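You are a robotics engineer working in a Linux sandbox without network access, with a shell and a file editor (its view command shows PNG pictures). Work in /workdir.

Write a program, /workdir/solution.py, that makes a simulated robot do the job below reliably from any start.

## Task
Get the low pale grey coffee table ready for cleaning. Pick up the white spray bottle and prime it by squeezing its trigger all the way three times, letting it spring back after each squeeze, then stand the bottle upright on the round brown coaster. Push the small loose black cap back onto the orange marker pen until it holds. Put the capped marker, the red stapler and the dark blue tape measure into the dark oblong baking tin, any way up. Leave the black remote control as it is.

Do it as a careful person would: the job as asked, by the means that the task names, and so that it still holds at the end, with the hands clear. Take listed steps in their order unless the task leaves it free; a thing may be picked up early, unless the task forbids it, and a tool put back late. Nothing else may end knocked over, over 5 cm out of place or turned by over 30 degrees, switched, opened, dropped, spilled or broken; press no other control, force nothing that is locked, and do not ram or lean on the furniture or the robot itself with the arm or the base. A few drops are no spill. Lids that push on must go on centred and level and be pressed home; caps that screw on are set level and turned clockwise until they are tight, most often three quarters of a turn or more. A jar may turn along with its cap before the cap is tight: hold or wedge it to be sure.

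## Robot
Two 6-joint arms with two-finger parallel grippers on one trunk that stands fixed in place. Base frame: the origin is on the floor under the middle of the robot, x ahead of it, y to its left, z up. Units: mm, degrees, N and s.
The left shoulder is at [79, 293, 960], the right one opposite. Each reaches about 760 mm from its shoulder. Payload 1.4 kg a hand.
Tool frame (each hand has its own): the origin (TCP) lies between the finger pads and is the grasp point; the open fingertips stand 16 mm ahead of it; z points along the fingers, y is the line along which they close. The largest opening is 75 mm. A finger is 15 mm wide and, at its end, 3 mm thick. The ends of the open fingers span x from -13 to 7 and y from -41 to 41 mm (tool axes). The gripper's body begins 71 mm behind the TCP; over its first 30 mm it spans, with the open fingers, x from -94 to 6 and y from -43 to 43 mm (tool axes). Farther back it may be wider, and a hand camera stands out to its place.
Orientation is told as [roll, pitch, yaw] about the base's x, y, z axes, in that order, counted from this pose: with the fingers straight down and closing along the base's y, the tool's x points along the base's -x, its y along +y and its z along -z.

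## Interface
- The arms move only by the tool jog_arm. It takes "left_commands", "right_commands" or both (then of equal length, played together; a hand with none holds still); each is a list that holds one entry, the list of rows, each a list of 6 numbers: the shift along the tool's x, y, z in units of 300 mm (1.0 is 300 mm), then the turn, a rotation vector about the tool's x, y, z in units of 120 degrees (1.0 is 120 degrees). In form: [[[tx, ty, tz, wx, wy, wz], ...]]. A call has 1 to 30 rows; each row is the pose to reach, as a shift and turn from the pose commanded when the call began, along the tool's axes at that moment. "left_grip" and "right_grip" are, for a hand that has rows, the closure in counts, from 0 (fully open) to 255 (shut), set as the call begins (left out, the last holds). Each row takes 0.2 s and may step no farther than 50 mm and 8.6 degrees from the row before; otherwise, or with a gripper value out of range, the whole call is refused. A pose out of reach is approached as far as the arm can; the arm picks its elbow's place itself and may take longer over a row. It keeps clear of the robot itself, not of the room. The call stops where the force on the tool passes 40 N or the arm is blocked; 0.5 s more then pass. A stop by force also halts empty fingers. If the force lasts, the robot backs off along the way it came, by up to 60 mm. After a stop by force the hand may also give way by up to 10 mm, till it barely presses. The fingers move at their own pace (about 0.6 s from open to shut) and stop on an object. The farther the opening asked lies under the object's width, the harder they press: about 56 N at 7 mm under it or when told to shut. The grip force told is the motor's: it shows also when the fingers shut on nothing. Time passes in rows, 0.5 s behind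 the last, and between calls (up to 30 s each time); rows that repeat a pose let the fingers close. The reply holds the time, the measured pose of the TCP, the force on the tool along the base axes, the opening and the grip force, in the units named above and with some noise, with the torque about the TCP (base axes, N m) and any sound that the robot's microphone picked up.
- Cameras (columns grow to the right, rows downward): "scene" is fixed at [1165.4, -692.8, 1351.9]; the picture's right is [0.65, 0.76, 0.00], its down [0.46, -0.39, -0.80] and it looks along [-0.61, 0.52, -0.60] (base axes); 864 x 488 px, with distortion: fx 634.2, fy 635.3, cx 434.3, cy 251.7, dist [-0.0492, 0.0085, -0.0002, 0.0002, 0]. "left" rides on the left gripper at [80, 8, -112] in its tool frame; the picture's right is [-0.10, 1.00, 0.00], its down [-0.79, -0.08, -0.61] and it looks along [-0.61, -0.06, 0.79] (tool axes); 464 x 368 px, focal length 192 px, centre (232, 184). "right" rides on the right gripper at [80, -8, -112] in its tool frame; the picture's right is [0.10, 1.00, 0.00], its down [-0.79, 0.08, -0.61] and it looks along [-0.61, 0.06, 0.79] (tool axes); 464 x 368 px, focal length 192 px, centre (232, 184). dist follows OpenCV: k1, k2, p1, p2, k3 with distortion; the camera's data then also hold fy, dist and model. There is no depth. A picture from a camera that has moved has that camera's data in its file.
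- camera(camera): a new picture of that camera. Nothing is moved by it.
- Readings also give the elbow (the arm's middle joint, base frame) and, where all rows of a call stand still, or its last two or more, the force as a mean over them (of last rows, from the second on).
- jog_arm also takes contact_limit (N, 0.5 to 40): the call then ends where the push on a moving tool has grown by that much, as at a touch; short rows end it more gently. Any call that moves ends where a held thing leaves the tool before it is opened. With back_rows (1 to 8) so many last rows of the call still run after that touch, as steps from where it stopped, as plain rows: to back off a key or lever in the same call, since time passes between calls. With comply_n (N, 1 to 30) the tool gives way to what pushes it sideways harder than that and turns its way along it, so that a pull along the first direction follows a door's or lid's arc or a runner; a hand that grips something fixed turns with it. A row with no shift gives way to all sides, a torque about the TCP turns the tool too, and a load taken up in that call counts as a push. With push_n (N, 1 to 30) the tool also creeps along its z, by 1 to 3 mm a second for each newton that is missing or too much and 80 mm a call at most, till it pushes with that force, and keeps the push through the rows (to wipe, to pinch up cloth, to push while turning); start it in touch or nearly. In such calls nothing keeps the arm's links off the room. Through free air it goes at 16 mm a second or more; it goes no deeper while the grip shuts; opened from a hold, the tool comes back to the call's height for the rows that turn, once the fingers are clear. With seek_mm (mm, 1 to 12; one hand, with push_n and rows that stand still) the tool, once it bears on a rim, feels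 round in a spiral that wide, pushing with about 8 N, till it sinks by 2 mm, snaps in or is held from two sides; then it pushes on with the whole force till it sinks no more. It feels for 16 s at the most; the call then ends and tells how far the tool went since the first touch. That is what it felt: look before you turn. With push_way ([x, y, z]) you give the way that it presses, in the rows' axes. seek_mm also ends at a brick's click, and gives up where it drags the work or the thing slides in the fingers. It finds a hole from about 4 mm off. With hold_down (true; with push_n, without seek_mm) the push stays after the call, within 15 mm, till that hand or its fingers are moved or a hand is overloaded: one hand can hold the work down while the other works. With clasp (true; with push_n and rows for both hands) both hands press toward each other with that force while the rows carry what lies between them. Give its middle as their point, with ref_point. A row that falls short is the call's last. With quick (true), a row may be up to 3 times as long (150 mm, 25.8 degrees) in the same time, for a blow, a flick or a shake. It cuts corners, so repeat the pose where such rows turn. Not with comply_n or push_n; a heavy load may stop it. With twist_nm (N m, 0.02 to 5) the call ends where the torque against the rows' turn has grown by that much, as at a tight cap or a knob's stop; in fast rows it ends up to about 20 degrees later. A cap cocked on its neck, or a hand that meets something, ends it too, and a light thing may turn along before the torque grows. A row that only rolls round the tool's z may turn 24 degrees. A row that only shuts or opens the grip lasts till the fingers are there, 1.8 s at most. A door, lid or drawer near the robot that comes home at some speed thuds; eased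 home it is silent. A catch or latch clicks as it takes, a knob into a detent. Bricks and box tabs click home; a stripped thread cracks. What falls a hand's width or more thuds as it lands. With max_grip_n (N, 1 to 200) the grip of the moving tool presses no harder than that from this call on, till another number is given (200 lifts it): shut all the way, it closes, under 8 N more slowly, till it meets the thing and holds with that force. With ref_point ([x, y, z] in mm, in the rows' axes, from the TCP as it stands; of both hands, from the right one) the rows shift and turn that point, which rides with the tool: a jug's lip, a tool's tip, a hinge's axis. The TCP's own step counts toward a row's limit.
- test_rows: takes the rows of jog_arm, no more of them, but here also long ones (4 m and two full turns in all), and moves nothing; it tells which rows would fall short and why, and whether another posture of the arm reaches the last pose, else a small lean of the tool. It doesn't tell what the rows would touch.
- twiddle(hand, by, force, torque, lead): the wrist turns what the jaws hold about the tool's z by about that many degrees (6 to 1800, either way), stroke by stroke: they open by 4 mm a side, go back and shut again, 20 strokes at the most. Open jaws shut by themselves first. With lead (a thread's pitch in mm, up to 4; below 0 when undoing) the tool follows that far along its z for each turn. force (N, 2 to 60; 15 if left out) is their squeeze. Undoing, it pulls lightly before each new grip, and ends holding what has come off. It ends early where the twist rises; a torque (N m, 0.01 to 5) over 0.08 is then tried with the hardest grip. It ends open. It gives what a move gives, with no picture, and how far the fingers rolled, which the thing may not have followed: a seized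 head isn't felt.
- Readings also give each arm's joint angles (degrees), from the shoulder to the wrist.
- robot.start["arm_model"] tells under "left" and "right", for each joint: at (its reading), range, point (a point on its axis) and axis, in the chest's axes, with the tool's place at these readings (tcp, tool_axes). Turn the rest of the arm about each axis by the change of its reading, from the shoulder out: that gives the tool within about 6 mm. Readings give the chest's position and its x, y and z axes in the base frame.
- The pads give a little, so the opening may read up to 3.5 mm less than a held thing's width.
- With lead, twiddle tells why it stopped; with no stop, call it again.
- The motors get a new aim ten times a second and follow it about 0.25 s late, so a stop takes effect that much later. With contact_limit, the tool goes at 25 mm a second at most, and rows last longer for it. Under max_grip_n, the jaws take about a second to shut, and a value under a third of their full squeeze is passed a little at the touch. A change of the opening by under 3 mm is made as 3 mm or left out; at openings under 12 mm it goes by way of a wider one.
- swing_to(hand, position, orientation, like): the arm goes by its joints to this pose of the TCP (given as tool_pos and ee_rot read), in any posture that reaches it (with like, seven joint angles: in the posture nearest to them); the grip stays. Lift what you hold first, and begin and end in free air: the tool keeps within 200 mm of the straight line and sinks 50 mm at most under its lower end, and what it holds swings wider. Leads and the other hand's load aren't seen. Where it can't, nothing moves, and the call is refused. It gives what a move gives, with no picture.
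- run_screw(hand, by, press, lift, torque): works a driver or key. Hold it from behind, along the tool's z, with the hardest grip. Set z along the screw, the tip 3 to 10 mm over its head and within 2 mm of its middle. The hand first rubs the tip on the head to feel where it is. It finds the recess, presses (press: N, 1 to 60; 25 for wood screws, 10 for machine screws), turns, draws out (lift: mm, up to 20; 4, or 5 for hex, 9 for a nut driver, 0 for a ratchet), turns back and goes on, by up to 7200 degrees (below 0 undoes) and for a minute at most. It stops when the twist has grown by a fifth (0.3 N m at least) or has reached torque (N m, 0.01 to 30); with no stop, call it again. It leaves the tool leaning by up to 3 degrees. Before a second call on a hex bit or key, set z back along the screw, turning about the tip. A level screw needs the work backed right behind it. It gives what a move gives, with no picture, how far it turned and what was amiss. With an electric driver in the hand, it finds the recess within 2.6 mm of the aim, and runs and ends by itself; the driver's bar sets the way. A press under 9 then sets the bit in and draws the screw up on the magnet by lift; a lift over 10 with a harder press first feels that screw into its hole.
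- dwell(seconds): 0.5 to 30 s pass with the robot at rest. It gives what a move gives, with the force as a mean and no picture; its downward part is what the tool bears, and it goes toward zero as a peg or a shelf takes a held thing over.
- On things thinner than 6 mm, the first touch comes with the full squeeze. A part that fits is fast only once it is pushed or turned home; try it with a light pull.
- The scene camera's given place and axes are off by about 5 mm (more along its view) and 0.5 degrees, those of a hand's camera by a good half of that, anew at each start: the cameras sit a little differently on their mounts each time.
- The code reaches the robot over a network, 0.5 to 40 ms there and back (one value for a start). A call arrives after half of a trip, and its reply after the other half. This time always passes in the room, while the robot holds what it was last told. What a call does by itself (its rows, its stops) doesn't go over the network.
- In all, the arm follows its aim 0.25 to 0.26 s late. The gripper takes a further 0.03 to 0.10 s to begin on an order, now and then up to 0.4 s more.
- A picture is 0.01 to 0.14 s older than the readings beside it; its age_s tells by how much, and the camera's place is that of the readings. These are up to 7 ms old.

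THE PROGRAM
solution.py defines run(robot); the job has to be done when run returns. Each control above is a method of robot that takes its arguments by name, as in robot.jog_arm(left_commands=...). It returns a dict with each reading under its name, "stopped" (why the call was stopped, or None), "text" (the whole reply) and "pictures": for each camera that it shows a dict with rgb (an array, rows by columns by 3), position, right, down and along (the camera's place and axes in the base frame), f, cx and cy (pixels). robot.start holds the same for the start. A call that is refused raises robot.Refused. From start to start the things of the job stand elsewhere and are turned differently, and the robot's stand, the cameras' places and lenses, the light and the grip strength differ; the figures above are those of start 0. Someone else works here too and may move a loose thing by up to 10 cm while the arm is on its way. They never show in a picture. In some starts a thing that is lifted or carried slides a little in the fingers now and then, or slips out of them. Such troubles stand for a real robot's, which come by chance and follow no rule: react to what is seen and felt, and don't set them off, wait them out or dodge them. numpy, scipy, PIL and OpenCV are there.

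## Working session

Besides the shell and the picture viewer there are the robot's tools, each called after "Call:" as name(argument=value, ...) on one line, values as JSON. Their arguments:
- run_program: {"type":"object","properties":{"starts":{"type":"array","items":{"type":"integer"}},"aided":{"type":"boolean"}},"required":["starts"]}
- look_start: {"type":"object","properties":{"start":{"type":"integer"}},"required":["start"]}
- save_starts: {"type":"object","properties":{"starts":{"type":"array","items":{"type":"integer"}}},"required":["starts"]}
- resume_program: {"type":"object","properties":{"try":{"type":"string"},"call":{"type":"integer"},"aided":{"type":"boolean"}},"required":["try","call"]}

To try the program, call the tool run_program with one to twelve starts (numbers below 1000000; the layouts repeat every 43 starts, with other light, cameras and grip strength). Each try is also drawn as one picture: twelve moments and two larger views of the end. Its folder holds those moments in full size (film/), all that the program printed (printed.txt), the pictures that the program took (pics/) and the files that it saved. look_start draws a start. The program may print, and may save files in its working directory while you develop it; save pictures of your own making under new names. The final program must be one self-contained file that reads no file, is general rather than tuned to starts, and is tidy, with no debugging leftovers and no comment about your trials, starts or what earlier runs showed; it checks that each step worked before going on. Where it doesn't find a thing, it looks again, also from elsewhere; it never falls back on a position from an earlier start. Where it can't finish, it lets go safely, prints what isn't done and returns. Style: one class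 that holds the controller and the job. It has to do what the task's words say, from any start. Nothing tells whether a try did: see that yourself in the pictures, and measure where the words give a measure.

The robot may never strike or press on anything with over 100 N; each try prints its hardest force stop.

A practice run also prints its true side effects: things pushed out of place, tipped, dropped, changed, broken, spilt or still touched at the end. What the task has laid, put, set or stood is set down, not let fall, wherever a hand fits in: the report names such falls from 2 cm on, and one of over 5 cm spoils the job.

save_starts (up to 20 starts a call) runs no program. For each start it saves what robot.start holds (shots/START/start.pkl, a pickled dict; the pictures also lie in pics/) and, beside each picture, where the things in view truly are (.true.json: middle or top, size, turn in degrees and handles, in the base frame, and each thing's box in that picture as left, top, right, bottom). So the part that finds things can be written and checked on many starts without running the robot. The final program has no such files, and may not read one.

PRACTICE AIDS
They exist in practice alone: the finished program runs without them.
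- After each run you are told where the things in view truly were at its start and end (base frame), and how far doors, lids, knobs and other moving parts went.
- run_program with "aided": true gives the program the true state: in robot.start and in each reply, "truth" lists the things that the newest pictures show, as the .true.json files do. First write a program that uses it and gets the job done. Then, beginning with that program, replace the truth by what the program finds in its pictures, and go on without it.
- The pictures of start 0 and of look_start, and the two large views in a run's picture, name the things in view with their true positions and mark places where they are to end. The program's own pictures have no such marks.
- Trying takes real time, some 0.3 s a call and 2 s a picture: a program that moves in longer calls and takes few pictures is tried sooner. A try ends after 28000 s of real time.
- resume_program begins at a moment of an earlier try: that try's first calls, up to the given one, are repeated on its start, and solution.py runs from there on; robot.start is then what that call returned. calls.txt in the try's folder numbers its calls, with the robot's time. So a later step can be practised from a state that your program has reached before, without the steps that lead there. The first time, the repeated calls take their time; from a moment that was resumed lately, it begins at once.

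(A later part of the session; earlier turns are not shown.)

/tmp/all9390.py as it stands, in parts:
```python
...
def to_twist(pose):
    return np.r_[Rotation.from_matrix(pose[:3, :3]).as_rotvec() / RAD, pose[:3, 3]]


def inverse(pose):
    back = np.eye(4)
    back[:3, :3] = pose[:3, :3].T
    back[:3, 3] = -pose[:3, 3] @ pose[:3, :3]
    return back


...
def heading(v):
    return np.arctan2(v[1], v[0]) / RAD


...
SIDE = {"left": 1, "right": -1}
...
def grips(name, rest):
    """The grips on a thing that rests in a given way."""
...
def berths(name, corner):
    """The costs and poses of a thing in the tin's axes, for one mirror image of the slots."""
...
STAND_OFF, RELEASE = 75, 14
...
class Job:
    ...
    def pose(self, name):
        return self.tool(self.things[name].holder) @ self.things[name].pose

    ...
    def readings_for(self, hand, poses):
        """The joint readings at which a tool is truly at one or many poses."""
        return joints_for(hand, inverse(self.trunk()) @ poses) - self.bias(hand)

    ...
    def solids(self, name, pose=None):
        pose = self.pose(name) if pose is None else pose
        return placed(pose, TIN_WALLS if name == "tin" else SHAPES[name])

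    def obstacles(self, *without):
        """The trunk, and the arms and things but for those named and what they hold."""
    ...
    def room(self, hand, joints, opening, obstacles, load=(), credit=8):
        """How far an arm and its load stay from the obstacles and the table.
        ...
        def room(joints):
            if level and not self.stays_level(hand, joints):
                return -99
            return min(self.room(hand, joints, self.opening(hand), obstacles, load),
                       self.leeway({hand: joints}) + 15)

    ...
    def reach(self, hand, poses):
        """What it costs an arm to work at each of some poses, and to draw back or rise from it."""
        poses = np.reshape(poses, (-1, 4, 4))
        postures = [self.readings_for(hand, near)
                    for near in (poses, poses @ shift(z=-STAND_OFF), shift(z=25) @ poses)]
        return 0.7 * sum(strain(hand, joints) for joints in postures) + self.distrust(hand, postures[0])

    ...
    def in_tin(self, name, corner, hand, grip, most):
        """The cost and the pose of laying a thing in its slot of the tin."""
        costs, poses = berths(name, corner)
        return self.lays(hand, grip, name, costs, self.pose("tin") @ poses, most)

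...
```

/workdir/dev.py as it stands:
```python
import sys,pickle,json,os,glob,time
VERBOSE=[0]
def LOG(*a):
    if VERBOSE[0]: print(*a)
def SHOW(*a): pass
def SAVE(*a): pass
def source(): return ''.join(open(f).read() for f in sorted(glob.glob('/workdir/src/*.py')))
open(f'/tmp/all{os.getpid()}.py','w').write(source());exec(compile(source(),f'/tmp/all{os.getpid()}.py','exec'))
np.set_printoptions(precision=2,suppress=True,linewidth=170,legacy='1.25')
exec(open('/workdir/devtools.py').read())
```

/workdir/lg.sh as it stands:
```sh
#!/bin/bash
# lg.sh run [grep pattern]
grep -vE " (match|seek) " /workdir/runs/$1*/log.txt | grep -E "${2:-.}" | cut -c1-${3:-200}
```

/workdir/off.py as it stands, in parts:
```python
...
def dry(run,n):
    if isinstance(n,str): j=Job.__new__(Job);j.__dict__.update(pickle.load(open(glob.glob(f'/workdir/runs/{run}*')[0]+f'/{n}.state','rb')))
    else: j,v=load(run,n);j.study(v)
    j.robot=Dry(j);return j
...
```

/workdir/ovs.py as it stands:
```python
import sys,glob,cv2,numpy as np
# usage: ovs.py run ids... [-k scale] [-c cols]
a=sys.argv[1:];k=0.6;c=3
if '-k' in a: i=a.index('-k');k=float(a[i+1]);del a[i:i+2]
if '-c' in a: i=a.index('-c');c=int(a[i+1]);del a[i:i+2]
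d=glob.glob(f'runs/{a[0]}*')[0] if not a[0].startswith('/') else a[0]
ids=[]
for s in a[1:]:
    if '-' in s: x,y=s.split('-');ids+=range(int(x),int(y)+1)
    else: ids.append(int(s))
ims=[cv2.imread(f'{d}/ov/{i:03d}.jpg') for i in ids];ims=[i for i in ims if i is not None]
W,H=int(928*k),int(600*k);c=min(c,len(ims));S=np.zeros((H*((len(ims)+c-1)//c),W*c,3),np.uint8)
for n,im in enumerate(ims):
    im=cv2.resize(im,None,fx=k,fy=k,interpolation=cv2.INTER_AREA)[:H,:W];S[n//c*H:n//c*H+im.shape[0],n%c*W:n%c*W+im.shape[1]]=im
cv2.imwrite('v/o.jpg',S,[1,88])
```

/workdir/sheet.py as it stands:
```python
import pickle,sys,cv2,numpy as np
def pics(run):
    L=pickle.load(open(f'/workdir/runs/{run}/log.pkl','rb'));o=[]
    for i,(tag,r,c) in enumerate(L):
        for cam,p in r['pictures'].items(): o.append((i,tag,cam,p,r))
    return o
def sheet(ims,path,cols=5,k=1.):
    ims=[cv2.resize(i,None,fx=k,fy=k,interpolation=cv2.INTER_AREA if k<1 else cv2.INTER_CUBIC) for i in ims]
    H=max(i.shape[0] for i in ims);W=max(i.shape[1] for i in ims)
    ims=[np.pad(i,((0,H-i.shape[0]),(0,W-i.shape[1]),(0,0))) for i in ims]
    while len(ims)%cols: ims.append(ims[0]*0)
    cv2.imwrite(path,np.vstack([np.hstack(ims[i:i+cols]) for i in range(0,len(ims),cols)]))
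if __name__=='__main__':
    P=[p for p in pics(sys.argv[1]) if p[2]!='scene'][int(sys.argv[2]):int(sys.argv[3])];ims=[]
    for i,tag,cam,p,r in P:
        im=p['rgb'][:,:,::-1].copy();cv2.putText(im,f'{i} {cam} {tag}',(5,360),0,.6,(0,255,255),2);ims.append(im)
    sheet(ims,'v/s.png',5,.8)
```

View /workdir/runs/027_start3/film.png

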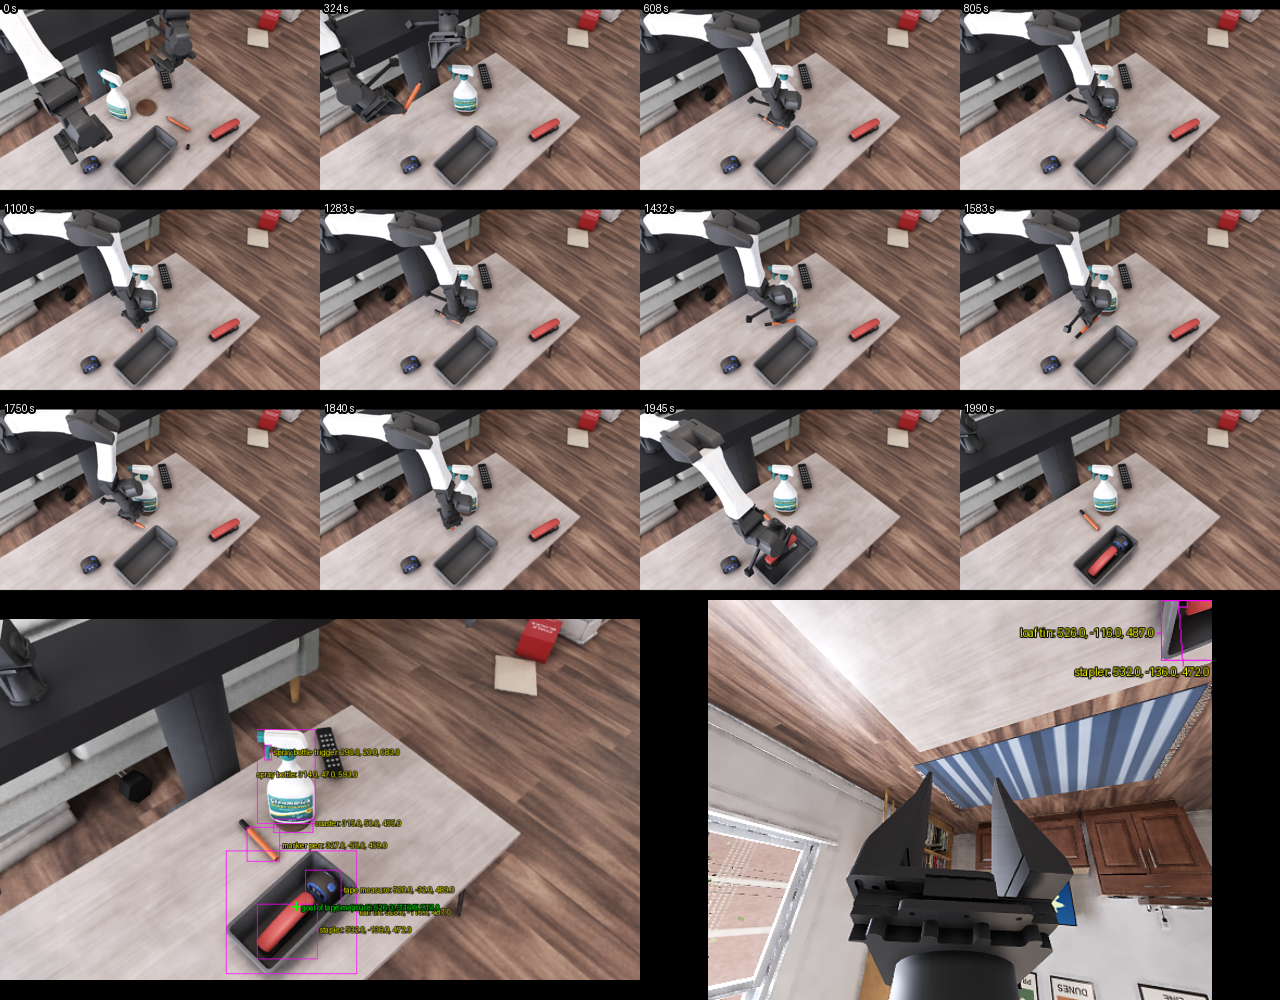

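```bash
cd /workdir && cat > t_m3.py <<'E'
from off import *
j=dry('027_start3','putmarker');np.set_printoptions(precision=1,suppress=True,linewidth=200)
print({n:(j.pose(n)[:3,3].round(),round(heading(j.pose(n)[:2,0]))) for n in j.things})
for corner in itertools.product((1,-1),repeat=2):
  for hand in SIDE:
    R=[]
    for g in grips('marker',0):
        if g.opening==g.width+28:
            R.append([j.in_tin('marker',corner,hand,g,m)[0] for m in (0,20,60,400)])
    R=np.array(R);print(corner,hand,np.isfinite(R).sum(0),R.min(0))
corner=(1,-1);hand='right'
for g in grips('marker',0):
    if g.opening==g.width+28 and abs(g.pose[2,3])<1:
        costs,poses=berths('marker',corner);poses=j.pose('tin')@poses;c=costs+j.reach(hand,poses@g.pose)
        o=np.argsort(c)[:30];obs=j.obstacles('marker',*SIDE);load=j.solids('marker',inverse(g.pose))
        print(to_twist(g.pose).round(),np.isfinite(c).sum(),[round(j.room(hand,j.readings_for(hand,poses[i]@g.pose),g.width+RELEASE,obs,load,16)) for i in o if c[i]<np.inf][:20])
E
timeout 500 python t_m3.py
```

```text
{'bottle': (array([312.,  47., 458.]), 48), 'stapler': (array([645., 222., 452.]), -103), 'coaster': (array([310.,  48., 451.]), -1), 'tin': (array([ 524., -116.,  454.]), 97), 'tape': (array([ 398., -309.,  452.]), -100), 'remote': (array([216., 249., 452.]), 60), 'marker': (array([ 368., -203.,  792.]), 56)}
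(1, 1) left [0 0 0 0] [inf inf inf inf]
(1, 1) right [72 51 51 51] [1.5 3.2 3.2 3.2]
(1, -1) left [2 0 0 0] [ 4. inf inf inf]
(1, -1) right [80  0  0  0] [0.7 inf inf inf]
(-1, 1) left [2 0 0 0] [4.1 inf inf inf]
(-1, 1) right [72 53 53 53] [1.6 3.3 3.3 3.3]
(-1, -1) left [19  0  0  0] [1.4 inf inf inf]
(-1, -1) right [80  0  0  0] [0.7 inf inf inf]
[  0. 120.   0. -12.   0.   0.] 10 [-36, -39, -28, -22, -26, -20, -23, -36, -39, -19]
[  0. 110.   0. -12.   0.   0.] 20 [-29, -24, -27, -21, -13, -26, -11, -13, -9, -30, -19, -10, -15, -28, -16, -30, -25, -19, -19, -26]
[  0. 100.   0. -12.   0.   0.] 29 [-15, -9, -14, -11, -21, -12, -10, -16, -18, -14, -11, -11, -4, -21, -10, -10, -17, -11, -5, -15]
[  0.  90.   0. -11.   0.   0.] 34 [-12, -9, -6, -8, -8, -9, -2, -12, -12, -12, -12, -2, -12, -12, -11, -11, -5, -11, -5, -10]
[  0.  80.   0. -12.   0.   0.] 36 [-15, -9, -15, -9, -8, -8, -8, -8, -13, -3, -12, -8, -8, -12, -2, -11, -6, -10, -10, -4]
[  0.  70.   0. -12.   0.   0.] 31 [-15, -9, -8, -8, -10, -13, -13, -5, -11, -11, -7, -9, -10, -6, -15, -10, -10, -10, -11, -6]
[  0.  60.   0. -12.   0.   0.] 23 [-15, -9, -8, -13, -13, -10, -15, -14, -11, -7, -11, -7, -10, -10, -15, -5, -8, -15, -13, -11]
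[  0.  51.   0. -12.   0.   0.] 18 [-15, -12, -19, -12, -14, -17, -22, -14, -11, -7, -11, -10, -18, -15, -5, -16, -20, -11]
[  0.  44.   0. -11.   0.   0.] 17 [-18, -18, -28, -14, -28, -26, -11, -7, -13, -14, -9, -15, -27, -27, -23, -18, -18]
[  0.  38.   0. -10.   0.   0.] 10 [-32, -14, -34, -11, -26, -17, -25, -10, -15, -19]
[ -90.    0. -156.  -12.    0.    0.] 9 [-35, -35, -21, -21, -21, -20, -24, -37, -24]
[-103.    0. -147.  -12.    0.    0.] 19 [-26, -26, -26, -13, -27, -26, -11, -7, -10, -26, -6, -15, -25, -14, -13, -28, -26, -17, -26]
[-116.    0. -138.  -12.    0.    0.] 27 [-15, -9, -12, -11, -9, -9, -14, -20, -18, -10, -16, -3, -15, -10, -10, -15, -10, -15, -5, -5]
[-127.    0. -127.  -11.    0.    0.] 32 [-12, -9, -6, -8, -8, -9, -2, -2, -12, -12, -12, -10, -10, -10, -11, -10, -6, -5, -10, -10]
[-138.    0. -116.  -12.    0.    0.] 36 [-15, -15, -9, -9, -8, -8, -8, -8, -12, -7, -12, -10, -12, -2, -11, -10, -7, -10, -4, -10]
[-147.    0. -103.  -12.    0.    0.] 33 [-15, -9, -8, -9, -15, -14, -12, -8, -13, -9, -12, -11, -11, -7, -8, -6, -11, -10, -10, -13]
[-156.    0.  -90.  -12.    0.    0.] 24 [-15, -9, -8, -15, -13, -12, -14, -15, -11, -11, -7, -7, -10, -10, -15, -5, -7, -15, -13, -11]
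[-162.    0.  -77.  -12.    0.    0.] 18 [-15, -12, -22, -12, -14, -19, -22, -14, -11, -7, -11, -10, -19, -9, -15, -7, -15, -19]
[-167.    0.  -67.  -11.    0.    0.] 18 [-18, -18, -28, -14, -28, -26, -11, -7, -14, -16, -25, -16, -12, -16, -25, -23, -16, -13]
[-170.    0.  -59.  -10.    0.    0.] 14 [-32, -14, -34, -26, -25, -11, -20, -11, -19, -21, -21, -30, -32, -23]
```

```bash
cd /workdir && for r in 027_start7 027_start20 027_start8; do echo == $r; ./lg.sh $r "TROUBLE|CHECK|SOUND|STOP|seat|push|pull|line up|take |lay |ready|corners|pivot" 200; done
```

```text
== 027_start7
  35.6 CHECKPOINT primebottle call 41
  35.6 ready bottle 1.79
  66.4 take bottle left off [ 0.4   0.56 -0.35  3.7  -3.28  0.61] grip [  0. 128.   0.   0.   0. 254.]
  66.4 TROUBLE the fingers didn't get round the bottle [('prime_bottle', 1781), ('fetch', 1687), ('take', 1601), ('grasp', 1589)]
  69.6 ready bottle 2.96
  80.6 take bottle left off [-0.16 -0.1  -0.08 -0.22  0.01 -0.49] grip [  0. 112.   0.   0.   0. 254.]
 107.2 SOUND heard: click
 116.3 SOUND heard: click
 124.7 SOUND heard: click
 133.1 CHECKPOINT standbottle call 122
 143.5 lay bottle left off [ 0.04 -0.48 -0.1  -4.57 -1.8   1.11]
 149.5 CHECKPOINT cappen call 140
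 149.5 ready pen 1.88
 149.5 ready cap 0.64
 149.5 ready pen 1.88
 166.2 take pen right off [-0.09 -0.51  0.01 -2.19  2.    0.26] grip [  0.  80.   0. -12.   0. -35.]
 169.3 ready cap 0.68
 183.9 take cap left off [-0.02  0.11 -0.14 -0.85 -1.16 -0.42] grip [122. 122. -11.   0.   0.  10.]
 206.9 CHECKPOINT faced call 187
 206.9 line up True 6.1 55.2
 209.7 line up True 2.2 35.8
 211.6 line up True 3.3 26.4
 213.4 line up True 1.8 24.7
 215.0 line up True 1.3 23.2
 221.5 seat 0 [ 1.4 -1.7]
 222.7 push 6 [ 2.6 -2.7]
 223.8 push 9 [ 2.9 -4.9]
 225.0 push 12 [ 3.5 -6.4]
 225.0 SOUND heard: snap
 226.2 push 15 [ 4.5 -9.2]
 230.0 pull -0.3 [2.6 2.4]
 234.9 CHECKPOINT putmarker call 230
 234.9 corners [[1.0, 3.0, 0.1], [2.5, 3.0, 0.1], [2.7, 3.0, 0.0], [3.0, 3.0, 0.0]]
 247.6 TROUBLE the tin has moved [('<lambda>', 2159), ('stow', 2094), ('lay', 1618)]
 249.3 TROUBLE the tin has moved [('<lambda>', 2159), ('stow', 2094), ('lay', 1618)]
 257.1 lay marker right off [ 0.31  0.06 -0.21 -1.04  0.27  0.86]
 261.8 CHECKPOINT putstapler call 255
 261.8 ready stapler 3.64
 274.9 take stapler right off [-0.08 -0.11 -0.25 -0.54  1.27  0.56] grip [-177.    0.   31.    0.    0.   44.]
 289.9 lay stapler right off [-0.55 -0.43 -0.21 -4.05  2.94  1.92]
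 294.2 CHECKPOINT puttape call 287
 296.4 ready tape 2.85
 312.0 take tape left off [-0.    0.04 -0.13  0.34  0.96  0.33] grip [-179.    0.   16.  -14.    0.   44.]
 321.7 pivot tape 0 (64.19721467903976, 89.99999999999999)
 327.5 lay tape left off [-0.35 -0.09  0.14 -1.65  2.26 -0.46]
 332.4 CHECKPOINT leavebottle call 322
== 027_start20
  33.4 CHECKPOINT primebottle call 41
  33.4 ready bottle 1.49
  58.5 take bottle right off [-0.04  0.2  -0.06  0.51  1.46  0.83] grip [  0. 134.   0.   0.   0. 254.]
  79.9 SOUND heard: click
  88.2 SOUND heard: click
  95.7 SOUND heard: click
 103.7 CHECKPOINT standbottle call 96
 116.5 lay bottle right off [-0.33 -0.33  0.14 -0.95  0.83  0.83]
 121.8 CHECKPOINT cappen call 113
 121.8 ready pen inf
 134.2 TROUBLE the pen has been moved [('cap_pen', 2019), ('fetch_pen_and_cap', 1852), ('ready', 1659), ('take', 1601), ('grasp', 1582), ('confirm', 1548)]
 134.2 ready pen inf
 145.1 take pen right off [-0.33  0.51 -0.02  3.3   1.6   1.16] grip [  0.  90.   0. -11.   0. -10.]
 158.6 lay pen right off [-0.04  0.24  0.07 -0.09  0.95  1.21]
 163.2 ready pen 0.84
 163.2 ready cap 0.22
 163.2 ready pen 0.84
 181.2 take pen left off [-0.03 -0.01  0.27 -0.37 -0.79  1.06] grip [-147.    0. -103.  -12.    0.  -46.]
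 184.5 ready cap 0.22
 199.4 take cap right off [ 0.12  0.07  0.04  0.31 -0.51 -0.01] grip [-99. 129.  18.   0.   0.  10.]
 221.8 CHECKPOINT faced call 206
 221.8 line up True 4.9 58.1
 224.6 line up True 1.4 37.1
 226.5 line up True 1.7 27.4
 228.4 line up True 4.3 27.8
 230.1 line up True 2.5 24.9
 231.6 line up True 1.9 24.1
 233.2 line up True 4.6 25.4
 240.7 seat 0 [ 2.8 10.3]
 245.5 seat 1 [ 6.1 10.9]
 250.2 seat 2 [ 7.3 10.1]
 255.0 seat 3 [ 7.3 10. ]
 259.7 seat 4 [5.8 1.5]
 260.9 push 6 [6.5 0.3]
 262.0 push 9 [ 7.2 -0.3]
 263.1 push 12 [ 7.4 -1.9]
 264.3 push 15 [ 7.2 -2.7]
 265.4 push 18 [ 8.2 -4.6]
 266.6 push 21 [ 8.3 -5.6]
 267.7 push 24 [ 8.7 -6. ]
 268.9 push 27 [ 9.6 -7.1]
 275.1 line up True 13.4 31.2
 277.6 line up True 3.4 38.8
 280.0 line up True 2.5 27.5
 281.5 line up True 0.8 25.0
 288.3 seat 0 [ 3.3 17.4]
 291.8 line up True 2.6 10.2
 294.9 line up True 10.7 26.2
 297.3 line up True 3.3 27.1
 299.0 line up True 0.9 25.8
 305.3 seat 0 [0.4 3.8]
 310.0 seat 1 [0.9 3.2]
 311.2 push 6 [3.5 1.4]
 312.3 push 9 [4.  0.1]
 313.5 push 12 [ 5. -1.]
 314.6 push 15 [ 5.8 -2.3]
 314.6 SOUND heard: snap
 315.8 push 18 [ 7.2 -3.3]
 320.0 pull 1.3 [5.4 2.6]
 324.4 CHECKPOINT putmarker call 340
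 324.4 corners [[3.0, 0.0, 0.0], [1.7, 0.0, 0.0], [3.0, 0.0, 0.0], [3.0, 0.0, 0.0]]
 337.5 pivot marker 0 (6.157440708613405, 8.999999999999739)
 341.3 lay marker left off [-0.27 -0.05  0.34 -0.5  -1.35 -0.25]
 345.7 ready marker 1.91
 360.5 take marker right off [ 0.03  0.09 -0.04  0.6  -0.76  0.79] grip [-138.    0. -116.  -12.    0.    0.]
 374.2 lay marker right off [ 0.16  0.49  0.03  0.99  0.03 -1.08]
 378.6 CHECKPOINT putstapler call 386
 399.6 ready stapler 1.99
 408.8 TROUBLE the stapler has been moved [('<lambda>', 2160), ('stow', 2090), ('fetch', 1687), ('take', 1601), ('grasp', 1582), ('confirm', 1548)]
 410.7 ready stapler 1.99
 418.8 take stapler right off [ 0.54 -0.63  0.31 -0.56 -0.57  0.09] grip [-180.    0.    0.    0.    0.   44.]
 433.0 lay stapler right off [ 0.12  0.47  0.12 -0.03  0.38 -1.12]
 437.4 CHECKPOINT puttape call 449
 437.4 ready tape 2.98
 451.1 take tape right off [ 0.37 -0.04 -0.08  0.22  0.01  0.01] grip [-179.    0.   16.  -14.    0.   44.]
 460.2 pivot tape 0 (64.7230262394248, 90.0)
 464.9 lay tape right off [ 0.43 -0.18 -0.02 -3.52 -4.86 -2.03]
 469.3 CHECKPOINT leavebottle call 483
== 027_start8
  34.4 CHECKPOINT primebottle call 41
  34.4 ready bottle 1.71
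  59.0 take bottle left off [ 0.12  0.22 -0.08 -0.83 -1.65  0.59] grip [  0. 123.   0.   0.   0. 254.]
  83.9 SOUND heard: click
  90.9 SOUND heard: click
  97.7 SOUND heard: click
 105.7 CHECKPOINT standbottle call 91
 118.5 lay bottle left off [-0.11 -1.08 -0.07 -6.25 -0.35  0.7 ]
 124.2 CHECKPOINT cappen call 109
 124.2 ready pen 1.85
 124.2 ready cap 1.34
 124.2 ready pen 1.85
 145.1 take pen right off [ 0.31 -0.29  0.07 -1.12 -0.79 -0.6 ] grip [  0.  90.   0. -11.   0. -35.]
 148.4 ready cap 1.37
 165.4 take cap left off [ 0.01  0.13 -0.37 -0.1   0.38 -1.14] grip [116. 116. -21.   0.   0.  10.]
 184.8 pivot pen 0 (53.96436944510673, 90.0)
 190.3 CHECKPOINT faced call 164
 190.3 line up True 4.2 55.9
 192.6 line up True 5.7 38.6
 194.4 line up True 3.1 25.4
 196.2 line up True 2.1 24.3
 198.0 line up True 2.3 24.0
 199.7 line up True 1.8 24.1
 201.7 line up True 2.3 23.7
 209.7 seat 0 [ 2.5 -2.8]
 210.8 push 6 [ 2.9 -3.5]
 212.1 push 9 [ 2.2 -5.1]
 213.2 push 12 [ 2.3 -5.8]
 214.3 push 15 [ 3.1 -6.9]
 214.3 SOUND heard: snap
 215.4 push 18 [ 3. -9.]
 219.5 pull -2.4 [5.4 1.7]
 223.8 CHECKPOINT putmarker call 223
 223.8 corners [[1.1, 3.0, 0.0], [2.0, 3.0, 0.0], [0.8, 3.0, 0.0], [2.1, 3.0, 0.0]]
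 244.0 lay marker right off [ 0.48  0.2  -0.09 -1.52  1.11 -2.72]
 248.3 CHECKPOINT putstapler call 240
 248.3 ready stapler 2.89
 258.4 take stapler right off [ 0.2  -0.16 -0.3  -0.06 -0.22  0.48] grip [  0. 160.   0.   0.   0.  44.]
 267.7 pivot stapler 0 (53.15269649322138, 72.00000000000001)
 275.5 lay stapler right off [ 0.55  0.2  -0.24 -1.77  2.11 -2.67]
 279.9 CHECKPOINT puttape call 271
 279.9 ready tape 2.54
 293.5 take tape left off [-0.11  0.13 -0.23  0.06  0.13 -1.14] grip [  0. 170.   0.   0.   0.  44.]
 302.6 pivot tape 0 (59.834916277794676, 89.99999999999999)
 307.3 lay tape left off [-0.01  0.85  0.08 -0.96  1.02 -2.37]
 311.7 CHECKPOINT leavebottle call 301
```

```bash
cd /workdir && awk '$1>=221 && $1<=300' runs/027_start20/log.txt | grep -E "PIC|line up|seat|slide|match .* (pen|cap)" | cut -c1-120; echo; awk '$1>=234 && $1<=258' runs/027_start7/log.txt | cut -c1-150
```

```text
 221.8 match scene pen (1.0, 0.68, 2.9)
 221.8 match scene cap None
 221.8 match scene cap None
 221.8 match right pen (0.82, 0.65, 1.2)
 221.8 match right cap (1.0, 0.38, 0.7)
 221.8 PIC 42 scene
 221.8 PIC 43 right
 221.8 match scene pen (1.0, 0.68, 0.1)
 221.8 match scene cap None
 221.8 match scene cap None
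 221.8 PIC 44 scene
 221.8 match left pen (0.97, 0.64, 0.1)
 221.8 match left cap None
 221.8 match left cap None
 221.8 PIC 45 left
 221.8 match right pen (0.88, 1.0, 0.3)
 221.8 match right pen (0.93, 0.69, 0.2)
 221.8 match right cap (1.0, 0.39, 0.0)
 221.8 PIC 46 right
 221.8 line up True 4.9 58.1
 224.6 match scene pen (1.0, 0.68, 0.2)
 224.6 match scene cap None
 224.6 match scene cap None
 224.6 PIC 47 scene
 224.6 match left pen (0.95, 0.67, 1.7)
 224.6 match left cap None
 224.6 match left cap None
 224.6 PIC 48 left
 224.6 match right pen (0.93, 1.0, 0.3)
 224.6 match right pen (0.96, 0.71, 0.5)
 224.6 match right cap (1.0, 0.38, 0.0)
 224.6 PIC 49 right
 224.6 line up True 1.4 37.1
 226.5 match scene pen (1.0, 0.67, 3.2)
 226.5 match scene cap None
 226.5 match scene cap None
 226.5 PIC 50 scene
 226.5 match left pen (0.33, 0.72, 0.9)
 226.5 match left cap None
 226.5 match left pen (0.35, 0.72, 0.8)
 226.5 match left cap None
 226.5 PIC 51 left
 226.5 match right pen (0.95, 1.0, 0.9)
 226.5 match right pen (0.96, 0.76, 0.4)
 226.5 match right cap (1.0, 0.31, 0.0)
 226.5 PIC 52 right
 226.5 line up True 1.7 27.4
 228.4 match scene pen (0.92, 0.67, 10.2)
 228.4 match scene cap None
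 228.4 match scene cap None
 228.4 PIC 53 scene
 228.4 match left pen (0.15, 0.83, 0.7)
 228.4 match left cap None
 228.4 match left pen (0.15, 0.83, 0.7)
 228.4 match left cap None
 228.4 PIC 54 left
 228.4 match right pen (0.95, 0.95, 2.6)
 228.4 match right pen (0.98, 0.77, 0.1)
 228.4 match right cap (1.0, 0.28, 0.0)
 228.4 PIC 55 right
 228.4 line up True 4.3 27.8
 230.1 match scene pen (0.83, 0.68, 10.7)
 230.1 match scene cap None
 230.1 match scene cap None
 230.1 PIC 56 scene
 230.1 match left pen (0.11, 0.87, 3.3)
 230.1 match left cap None
 230.1 match left pen (0.08, 0.87, 3.0)
 230.1 match left cap None
 230.1 PIC 57 left
 230.1 match right pen (0.93, 0.93, 2.9)
 230.1 match right pen (0.98, 0.8, 0.2)
 230.1 match right cap (1.0, 0.26, 0.0)
 230.1 PIC 58 right
 230.1 line up True 2.5 24.9
 231.6 match scene pen (0.37, 0.68, 4.5)
 231.6 match scene cap None
 231.6 match scene pen (0.39, 0.68, 3.6)
 231.6 match scene cap None
 231.6 PIC 59 scene
 231.6 match left pen (0.09, 0.77, 4.8)
 231.6 match left cap None
 231.6 match left pen (0.07, 0.78, 4.3)
 231.6 match left cap None
 231.6 PIC 60 left
 231.6 match right pen (0.95, 1.0, 0.1)
 231.6 match right pen (1.0, 0.83, 0.2)
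 231.6 match right cap (1.0, 0.27, 0.0)
 231.6 PIC 61 right
 231.6 line up True 1.9 24.1
 233.2 match scene pen (0.33, 0.68, 3.9)
 233.2 match scene cap None
 233.2 match scene pen (0.37, 0.68, 4.1)
 233.2 match scene cap None
 233.2 PIC 62 scene
 233.2 match left pen (0.07, 0.79, 4.6)
 233.2 match left cap None
 233.2 match left pen (0.11, 0.77, 4.3)
 233.2 match left cap None
 233.2 PIC 63 left
 233.2 match right pen (0.95, 1.0, 0.4)
 233.2 match right pen (0.98, 0.77, 0.4)
 233.2 match right cap (1.0, 0.32, 0.0)
 233.2 PIC 64 right
 233.2 line up True 4.6 25.4
 236.2 slide [ 0.5 19.4]
 237.8 slide [ 1.  13.9]
 239.3 slide [ 2.7 12.1]
 240.7 seat 0 [ 2.8 10.3]
 245.5 seat 1 [ 6.1 10.9]
 250.2 seat 2 [ 7.3 10.1]
 255.0 seat 3 [ 7.3 10. ]
 259.7 seat 4 [5.8 1.5]
 275.1 match scene pen (1.0, 0.65, 9.8)
 275.1 match scene cap None
 275.1 match scene cap None
 275.1 PIC 65 scene
 275.1 match left pen (0.07, 0.92, 9.5)
 275.1 match left cap None
 275.1 PIC 66 left
 275.1 match right pen (0.93, 1.0, 2.5)
 275.1 match right pen (0.96, 0.74, 0.1)
 275.1 match right cap (1.0, 0.35, 0.1)
 275.1 PIC 67 right
 275.1 line up True 13.4 31.2
 277.6 match scene pen (0.96, 0.58, 11.5)
 277.6 match scene cap None
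 277.6 match scene cap None
 277.6 PIC 68 scene
 277.6 match left pen (0.05, 0.87, 1.7)
 277.6 match left cap None
 277.6 PIC 69 left
 277.6 match right pen (0.98, 1.0, 2.4)
 277.6 match right pen (0.96, 0.75, 0.1)
 277.6 match right cap (1.0, 0.35, 0.0)
 277.6 PIC 70 right
 277.6 line up True 3.4 38.8
 280.0 match scene pen (0.89, 0.58, 10.8)
 280.0 match scene cap None
 280.0 match scene cap None
 280.0 PIC 71 scene
 280.0 match left pen (0.0, 0.88, 0.0)
 280.0 match left cap None
 280.0 PIC 72 left
 280.0 match right pen (0.98, 1.0, 2.4)
 280.0 match right pen (0.96, 0.79, 0.0)
 280.0 match right cap (1.0, 0.26, 0.0)
 280.0 PIC 73 right
 280.0 line up True 2.5 27.5
 281.5 match scene pen (0.53, 0.54, 5.8)
 281.5 match scene cap None
 281.5 match scene pen (0.65, 0.54, 6.7)
 281.5 match scene cap None
 281.5 PIC 74 scene
 281.5 match left pen (0.06, 0.91, 10.4)
 281.5 match left cap None
 281.5 PIC 75 left
 281.5 match right pen (0.9, 1.0, 0.1)
 281.5 match right pen (0.96, 0.81, 0.9)
 281.5 match right cap (1.0, 0.26, 0.0)
 281.5 PIC 76 right
 281.5 line up True 0.8 25.0
 283.3 slide [ 3.6 21.4]
 285.0 slide [ 3.5 20.7]
 287.0 slide [ 3.2 19.5]
 288.3 seat 0 [ 3.3 17.4]
 291.8 match scene pen (0.96, 0.57, 13.8)
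 291.8 match scene cap None
 291.8 match scene cap None
 291.8 PIC 77 scene
 291.8 match left pen (0.0, 0.96, 0.0)
 291.8 match left cap None
 291.8 PIC 78 left
 291.8 match right pen (1.0, 0.81, 3.0)
 291.8 match right pen (0.98, 0.75, 0.1)
 291.8 match right cap (1.0, 0.15, 0.4)
 291.8 PIC 79 right
 291.8 line up True 2.6 10.2
 294.9 match scene pen (0.33, 0.27, 3.4)
 294.9 match scene cap None
 294.9 match scene pen (0.41, 0.28, 3.5)
 294.9 match scene cap None
 294.9 PIC 80 scene
 294.9 match left pen (0.0, 0.96, 0.0)
 294.9 match left cap None
 294.9 PIC 81 left
 294.9 match right pen (0.96, 1.0, 0.4)
 294.9 match right pen (1.0, 0.81, 0.1)
 294.9 match right cap (1.0, 0.34, 0.1)
 294.9 PIC 82 right
 294.9 line up True 10.7 26.2
 297.3 match scene pen (0.91, 0.44, 11.7)
 297.3 match scene cap None
 297.3 match scene cap None
 297.3 PIC 83 scene
 297.3 match left pen (0.0, 0.97, 0.0)
 297.3 match left cap None
 297.3 PIC 84 left
 297.3 match right pen (0.89, 1.0, 1.7)
 297.3 match right pen (0.95, 0.83, 0.2)
 297.3 match right cap (1.0, 0.28, 0.0)
 297.3 PIC 85 right
 297.3 line up True 3.3 27.1
 299.0 match scene pen (0.48, 0.27, 1.7)
 299.0 match scene cap None
 299.0 match scene pen (0.52, 0.27, 1.8)
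 299.0 match scene cap None
 299.0 PIC 86 scene
 299.0 match left pen (0.0, 1.0, 0.0)
 299.0 match left cap None
 299.0 PIC 87 left
 299.0 match right pen (0.98, 1.0, 0.0)
 299.0 match right pen (0.97, 0.83, 0.1)
 299.0 match right cap (1.0, 0.27, 0.0)
 299.0 PIC 88 right
 299.0 line up True 0.9 25.8

 234.9 glide left 3.2 0.4
 234.9 match left tin None
 234.9 match left coaster None
 234.9 match left bottle None
 234.9 match left stapler (0.92, 0.85, 0.5)
 234.9 match left tape None
 234.9 match left remote None
 234.9 match left marker (1.0, 0.71, 0.7)
 234.9 match left tin None
 234.9 match left coaster None
 234.9 match left bottle None
 234.9 match left tape None
 234.9 match left remote None
 234.9 PIC 55 left
 234.9 CHECKPOINT putmarker call 230
 234.9 corners [[1.0, 3.0, 0.1], [2.5, 3.0, 0.1], [2.7, 3.0, 0.0], [3.0, 3.0, 0.0]]
 247.6 match scene tin (0.9, 0.69, 0.1)
 247.6 match scene coaster (1.0, 0.29, 0.0)
 247.6 match scene bottle (0.96, 0.58, 0.0)
 247.6 match scene stapler (0.88, 1.0, 0.0)
 247.6 match scene tape (0.92, 1.0, 0.0)
 247.6 match scene remote (1.0, 0.21, 0.0)
 247.6 match scene marker (0.78, 0.75, 0.8)
 247.6 match scene coaster (1.0, 0.29, 0.0)
 247.6 match scene remote (1.0, 0.21, 0.0)
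 247.6 match right tin (0.42, 0.7, 1.3)
 247.6 match right coaster (1.0, 0.4, 0.6)
 247.6 match right bottle None
 247.6 match right stapler None
 247.6 match right tape (0.87, 1.0, 0.7)
 247.6 match right remote (0.85, 1.0, 0.1)
 247.6 match right marker (0.68, 0.37, 1.2)
 247.6 match right tin (0.39, 0.68, 0.5)
 247.6 match right bottle None
 247.6 match right stapler None
 247.6 match right marker (0.68, 0.37, 1.2)
 247.6 seek right tin 0.55 (array([398., 113., 452.]), 16)
 247.6 PIC 56 scene
 247.6 PIC 57 right
 247.6 TROUBLE the tin has moved [('<lambda>', 2159), ('stow', 2094), ('lay', 1618)]
 247.6 match scene tin (0.91, 0.69, 0.1)
 247.6 match scene coaster (1.0, 0.29, 0.0)
 247.6 match scene bottle (0.95, 0.58, 0.0)
 247.6 match scene stapler (0.88, 1.0, 0.0)
 247.6 match scene tape (0.93, 1.0, 0.0)
 247.6 match scene remote (1.0, 0.21, 0.0)
 247.6 match scene marker (0.78, 0.72, 0.0)
 247.6 match scene coaster (1.0, 0.29, 0.0)
 247.6 match scene remote (1.0, 0.21, 0.0)
 247.6 PIC 58 scene
 249.3 match scene tin (0.92, 0.7, 0.1)
 249.3 match scene coaster (1.0, 0.29, 0.0)
 249.3 match scene bottle (0.95, 0.58, 0.0)
 249.3 match scene stapler (0.89, 1.0, 0.0)
 249.3 match scene tape (0.93, 1.0, 0.0)
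 249.3 match scene remote (1.0, 0.21, 0.0)
 249.3 match scene marker (0.74, 0.73, 0.2)
 249.3 match scene coaster (1.0, 0.29, 0.0)
 249.3 match scene remote (1.0, 0.21, 0.0)
 249.3 match right tin (0.32, 0.72, 0.5)
 249.3 match right coaster (1.0, 0.54, 0.1)
 249.3 match right bottle None
 249.3 match right stapler None
 249.3 match right tape (0.88, 1.0, 0.3)
 249.3 match right remote (0.87, 1.0, 0.1)
 249.3 match right marker (0.77, 0.36, 0.9)
 249.3 match right tin (0.3, 0.72, 0.1)
 249.3 match right bottle None
 249.3 match right stapler None
 249.3 seek right tin 0.44 (array([366., 116., 452.]), 18)
 249.3 PIC 59 scene
 249.3 PIC 60 right
 249.3 TROUBLE the tin has moved [('<lambda>', 2159), ('stow', 2094), ('lay', 1618)]
 249.3 match scene tin (0.92, 0.7, 0.1)
 249.3 match scene coaster (1.0, 0.29, 0.0)
 249.3 match scene bottle (0.95, 0.58, 0.0)
 249.3 match scene stapler (0.88, 1.0, 0.0)
 249.3 match scene tape (0.94, 1.0, 0.0)
 249.3 match scene remote (1.0, 0.21, 0.0)
 249.3 match scene marker (0.73, 0.74, 0.0)
 249.3 match scene coaster (1.0, 0.29, 0.0)
 249.3 match scene remote (1.0, 0.21, 0.0)
 249.3 PIC 61 scene
 251.1 match scene tin (0.92, 0.68, 0.0)
 251.1 match scene coaster (1.0, 0.29, 0.0)
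 251.1 match scene bottle (0.96, 0.58, 0.0)
 251.1 match scene stapler (0.89, 1.0, 0.0)
 251.1 match scene tape (0.93, 1.0, 0.0)
 251.1 match scene remote (1.0, 0.21, 0.0)
 251.1 match scene marker (0.8, 0.71, 0.2)
 251.1 match scene coaster (1.0, 0.29, 0.0)
 251.1 match scene remote (1.0, 0.21, 0.0)
 251.1 match right tin (0.31, 0.69, 0.0)
 251.1 match right coaster (1.0, 0.39, 1.0)
 251.1 match right bottle None
 251.1 match right stapler None
 251.1 match right tape (0.85, 1.0, 0.3)
 251.1 match right remote (0.86, 1.0, 0.4)
 251.1 match right marker (0.69, 0.35, 0.4)
 251.1 match right tin (0.37, 0.68, 0.3)
 251.1 match right bottle None
 251.1 match right stapler None
 251.1 match right marker (0.69, 0.35, 0.4)
 251.1 seek right tin 0.62 (array([410., 117., 452.]), 16)
 251.1 PIC 62 scene
 251.1 PIC 63 right
 254.0 glide right 9.8 0.9
 255.3 glide right 1.5 0.5
 257.1 lay marker right off [ 0.31  0.06 -0.21 -1.04  0.27  0.86]
```

```bash
cd /workdir && python ovs.py 027_start20 44 45 46 62 63 64 77 78 79 -k 0.6 -c 3 && cp v/o.jpg v/o1.jpg && python ovs.py 027_start7 56 57 63 -k 0.7 -c 3 && cp v/o.jpg v/o2.jpg
```

```text
(no output)
```

View /workdir/v/o1.jpg

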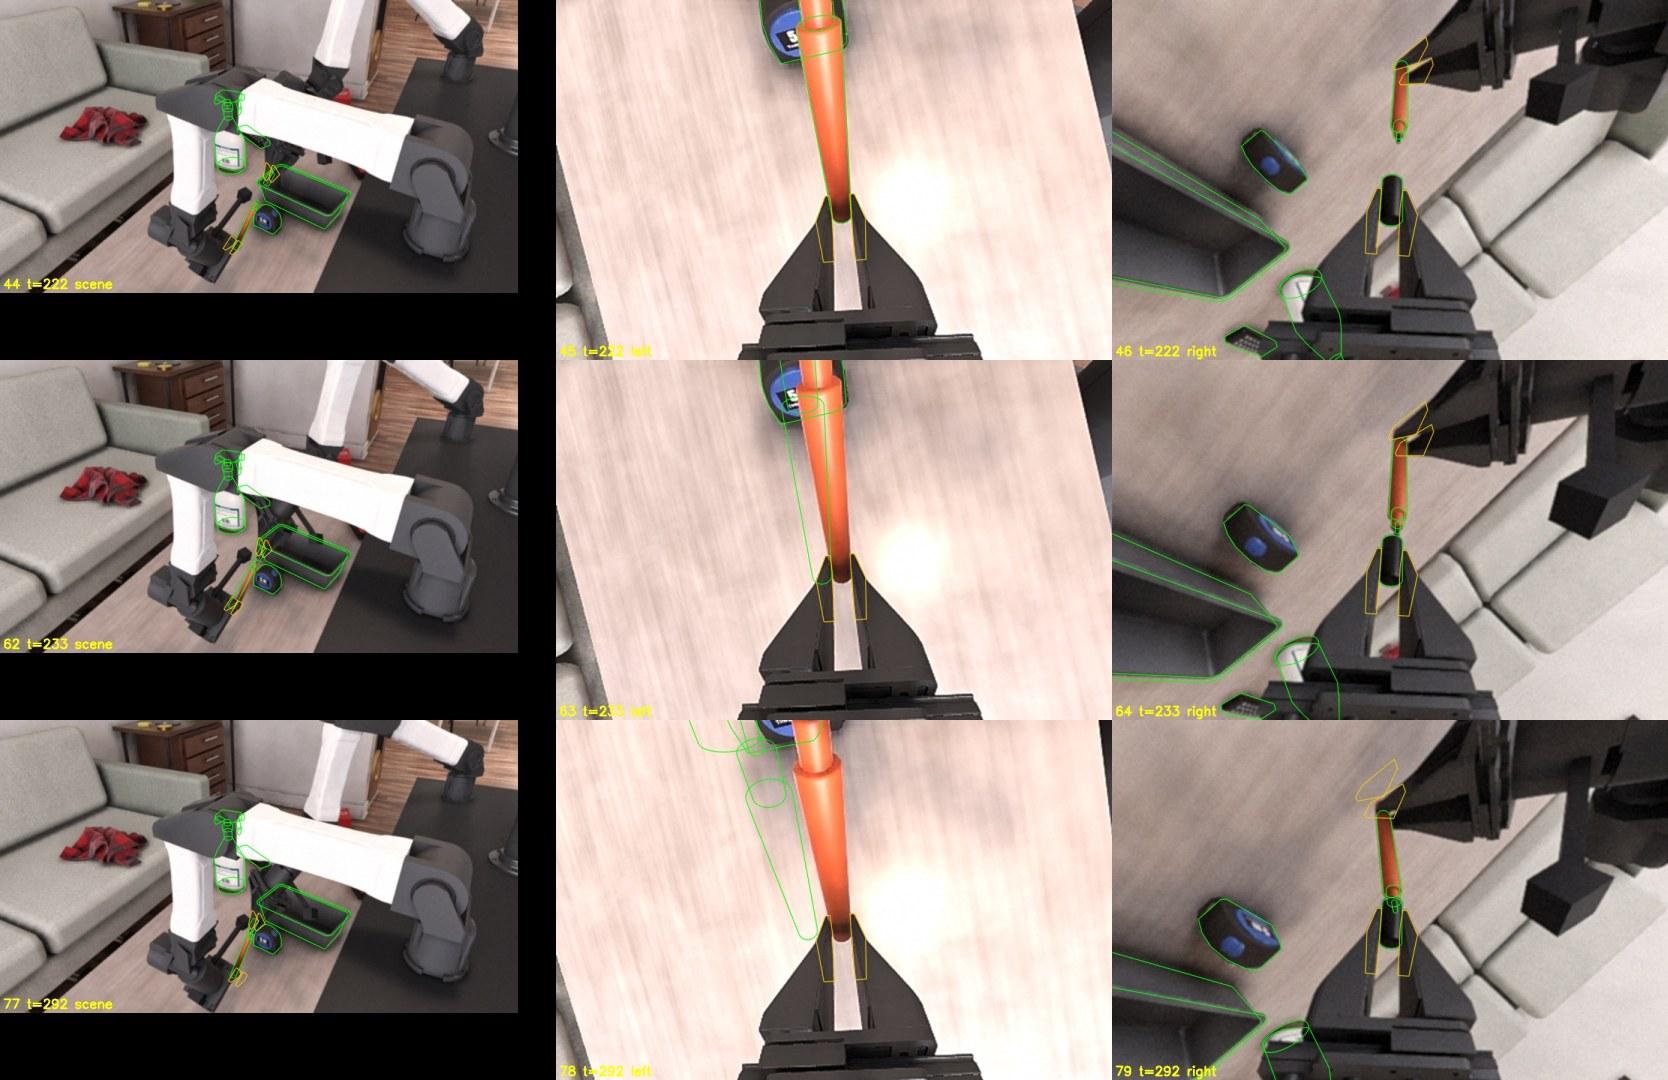

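View /workdir/v/o2.jpg

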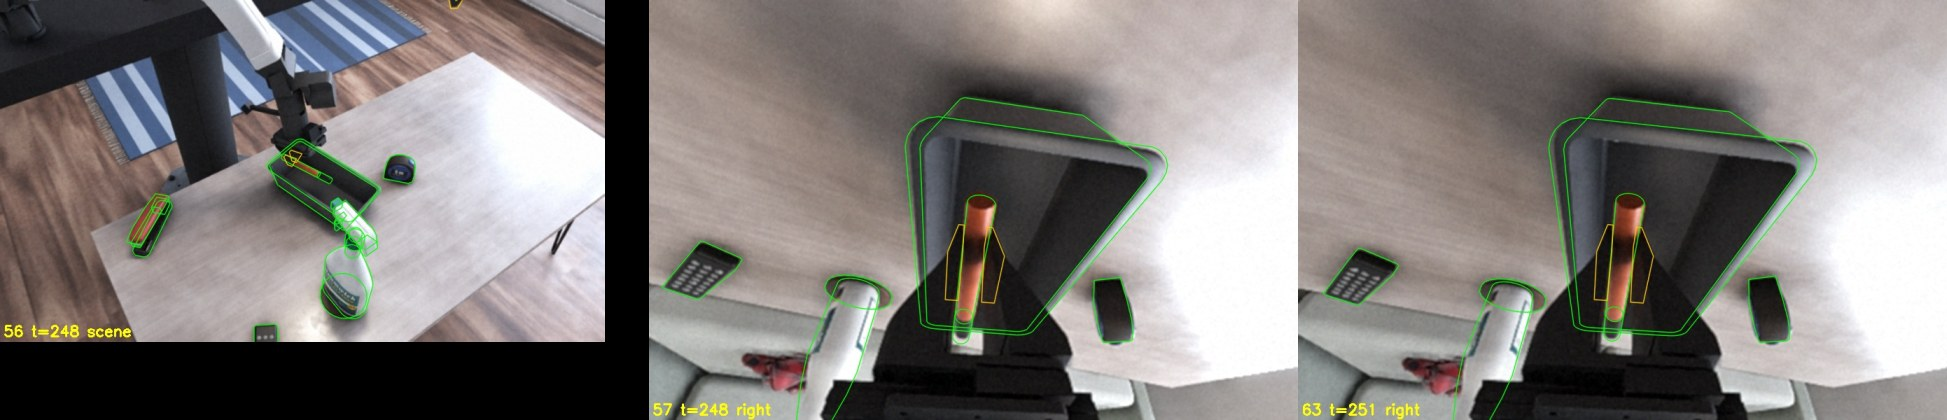

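```bash
cd /workdir && cat t_lu.py t_tr.py; ls runs | tail -40; cat dev.py | head -30
```

```text
from off import *
G=Job.match.__globals__;out=[];G['LOG']=lambda *a:out.append(a)
def episodes(run):
    E=[];cur=None;pics=[]
    for l in open(glob.glob(f'runs/{run}*')[0]+'/log.txt'):
        if ' PIC ' in l: pics.append([int(l.split()[2]),l.split()[3],None])
        elif ' truth ' in l: pics[-1][2]=eval(l[l.index('{'):])
        elif ' line up ' in l:
            tr=pics[-1][2]
            if cur is None: cur=[];E.append(cur)
            cur.append((pics[-3:],l.split()[3]))
        elif ' slide ' in l or 'TROUBLE' in l: 
            if cur and 'TROUBLE' in l: E.pop()
            cur=None
    return E
def err(j,tr):
    p,c=np.array(tr['marker pen'][0]),np.array(tr['marker cap'][0]);P=j.pose('pen');C=j.pose('cap')
    e=(C[:3,3]-P[:3,3])-(c-p);ax=P[:3,2];los=C[:3,3]-j.eye(j.things['cap'].holder)[:3,3];d=unit(los-ax*(los@ax));s=np.cross(ax,d)
    hc,hp=j.things['cap'].holder,j.things['pen'].holder;M=C@shift(z=-15.5)
    R=j.rates(hc,M)-j.rates(hp,M);R[:,j.slot['cap']]+=lever(C,M);R[:,j.slot['pen']]-=lever(P,M)
    S=M[:3,:3]@(R@j.spread@R.T)[3:,3:]@M[:3,:3].T
    sc=unit(C[:3,3]-j.eye('scene')[:3,3])
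    return np.array([e@d,e@s,e@ax,np.sqrt(d@S@d),np.sqrt(s@S@s),abs(np.cross(ax,sc)@d),P[2,2]-abs(np.cos(tr['marker pen'][2]*RAD))*np.sign(P[2,2])])
if __name__=='__main__':
  for run in sys.argv[1:]:
    for ep in episodes(run):
        j=None;line=[]
        for pics,seen in ep:
            if j is not None:
                j.note(load(run,pics[0][0])[0].reply);j.loosen('pen');j.loosen('cap')
            for k,(n,cam,tr) in enumerate(pics):
                j2,v=load(run,n);j=j or j2;out.clear()
                j.picture=lambda c:v
                if k==2: j.sight_tip(cam)
                else: j.look(cam)
                if k==0 and hasattr(j,'sight_cap'): j.sight_cap(v)
                if k==0: sc=[o[3] for o in out if o[0]=='match' and o[2]=='cap'][-1:]
                if k==1: pc=[o[3] for o in out if o[0]=='match' and o[2]=='cap'][-1:]
        if tr and 'marker cap' in tr and 'marker pen' in tr:
            e=err(j,tr);print(run,n,'err depth %+.1f side %+.1f axial %+.1f | sd %.1f %.1f | scene use %.2f'%tuple(e[:6]),'scene cap',sc,'pen cam',pc,'seat',np.round(j.seating(),1))
import sys,glob,re,numpy as np
for run in sys.argv[1:]:
    last=None
    for l in open(glob.glob(f'runs/{run}*')[0]+'/log.txt'):
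        if ' truth ' in l: last=eval(l[l.index('{'):])
        if ' line up ' in l and last and 'marker cap' in last and 'marker pen' in last:
            p,c=np.array(last['marker pen'][0]),np.array(last['marker cap'][0]);d=c-p;n=np.linalg.norm(d)
            away=float(l.split()[-1])
            print(run,l.strip(),'| true dist-59 %.1f  diff %.1f'%(n-59,n-59-away),'tilts pen %.0f cap %.0f line %.0f'%(180-last['marker pen'][2],last['marker cap'][2],np.degrees(np.arccos(d[2]/n))))
        if re.search('seat|snap|pull|slide',l): print('     ',l.strip())
007_start5
008_start0
009_start0
010_start0
010_start2
010_start3
010_start5
011_start0
012_start0
013_start0
014_start0
015_start0
015_start2
016_start0
017_start0
018_start0
019_start0
020_start0
021_start0
021_start1
021_start2
021_start4
022_start0
022_start2
022_start5
022_start6
023_start5
024_start1
024_start4
024_start5
024_start6
025_start6
026_start13
026_start20
026_start3
026_start4
027_start20
027_start3
027_start7
027_start8
import sys,pickle,json,os,glob,time
VERBOSE=[0]
def LOG(*a):
    if VERBOSE[0]: print(*a)
def SHOW(*a): pass
def SAVE(*a): pass
def source(): return ''.join(open(f).read() for f in sorted(glob.glob('/workdir/src/*.py')))
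open(f'/tmp/all{os.getpid()}.py','w').write(source());exec(compile(source(),f'/tmp/all{os.getpid()}.py','exec'))
np.set_printoptions(precision=2,suppress=True,linewidth=170,legacy='1.25')
exec(open('/workdir/devtools.py').read())
```

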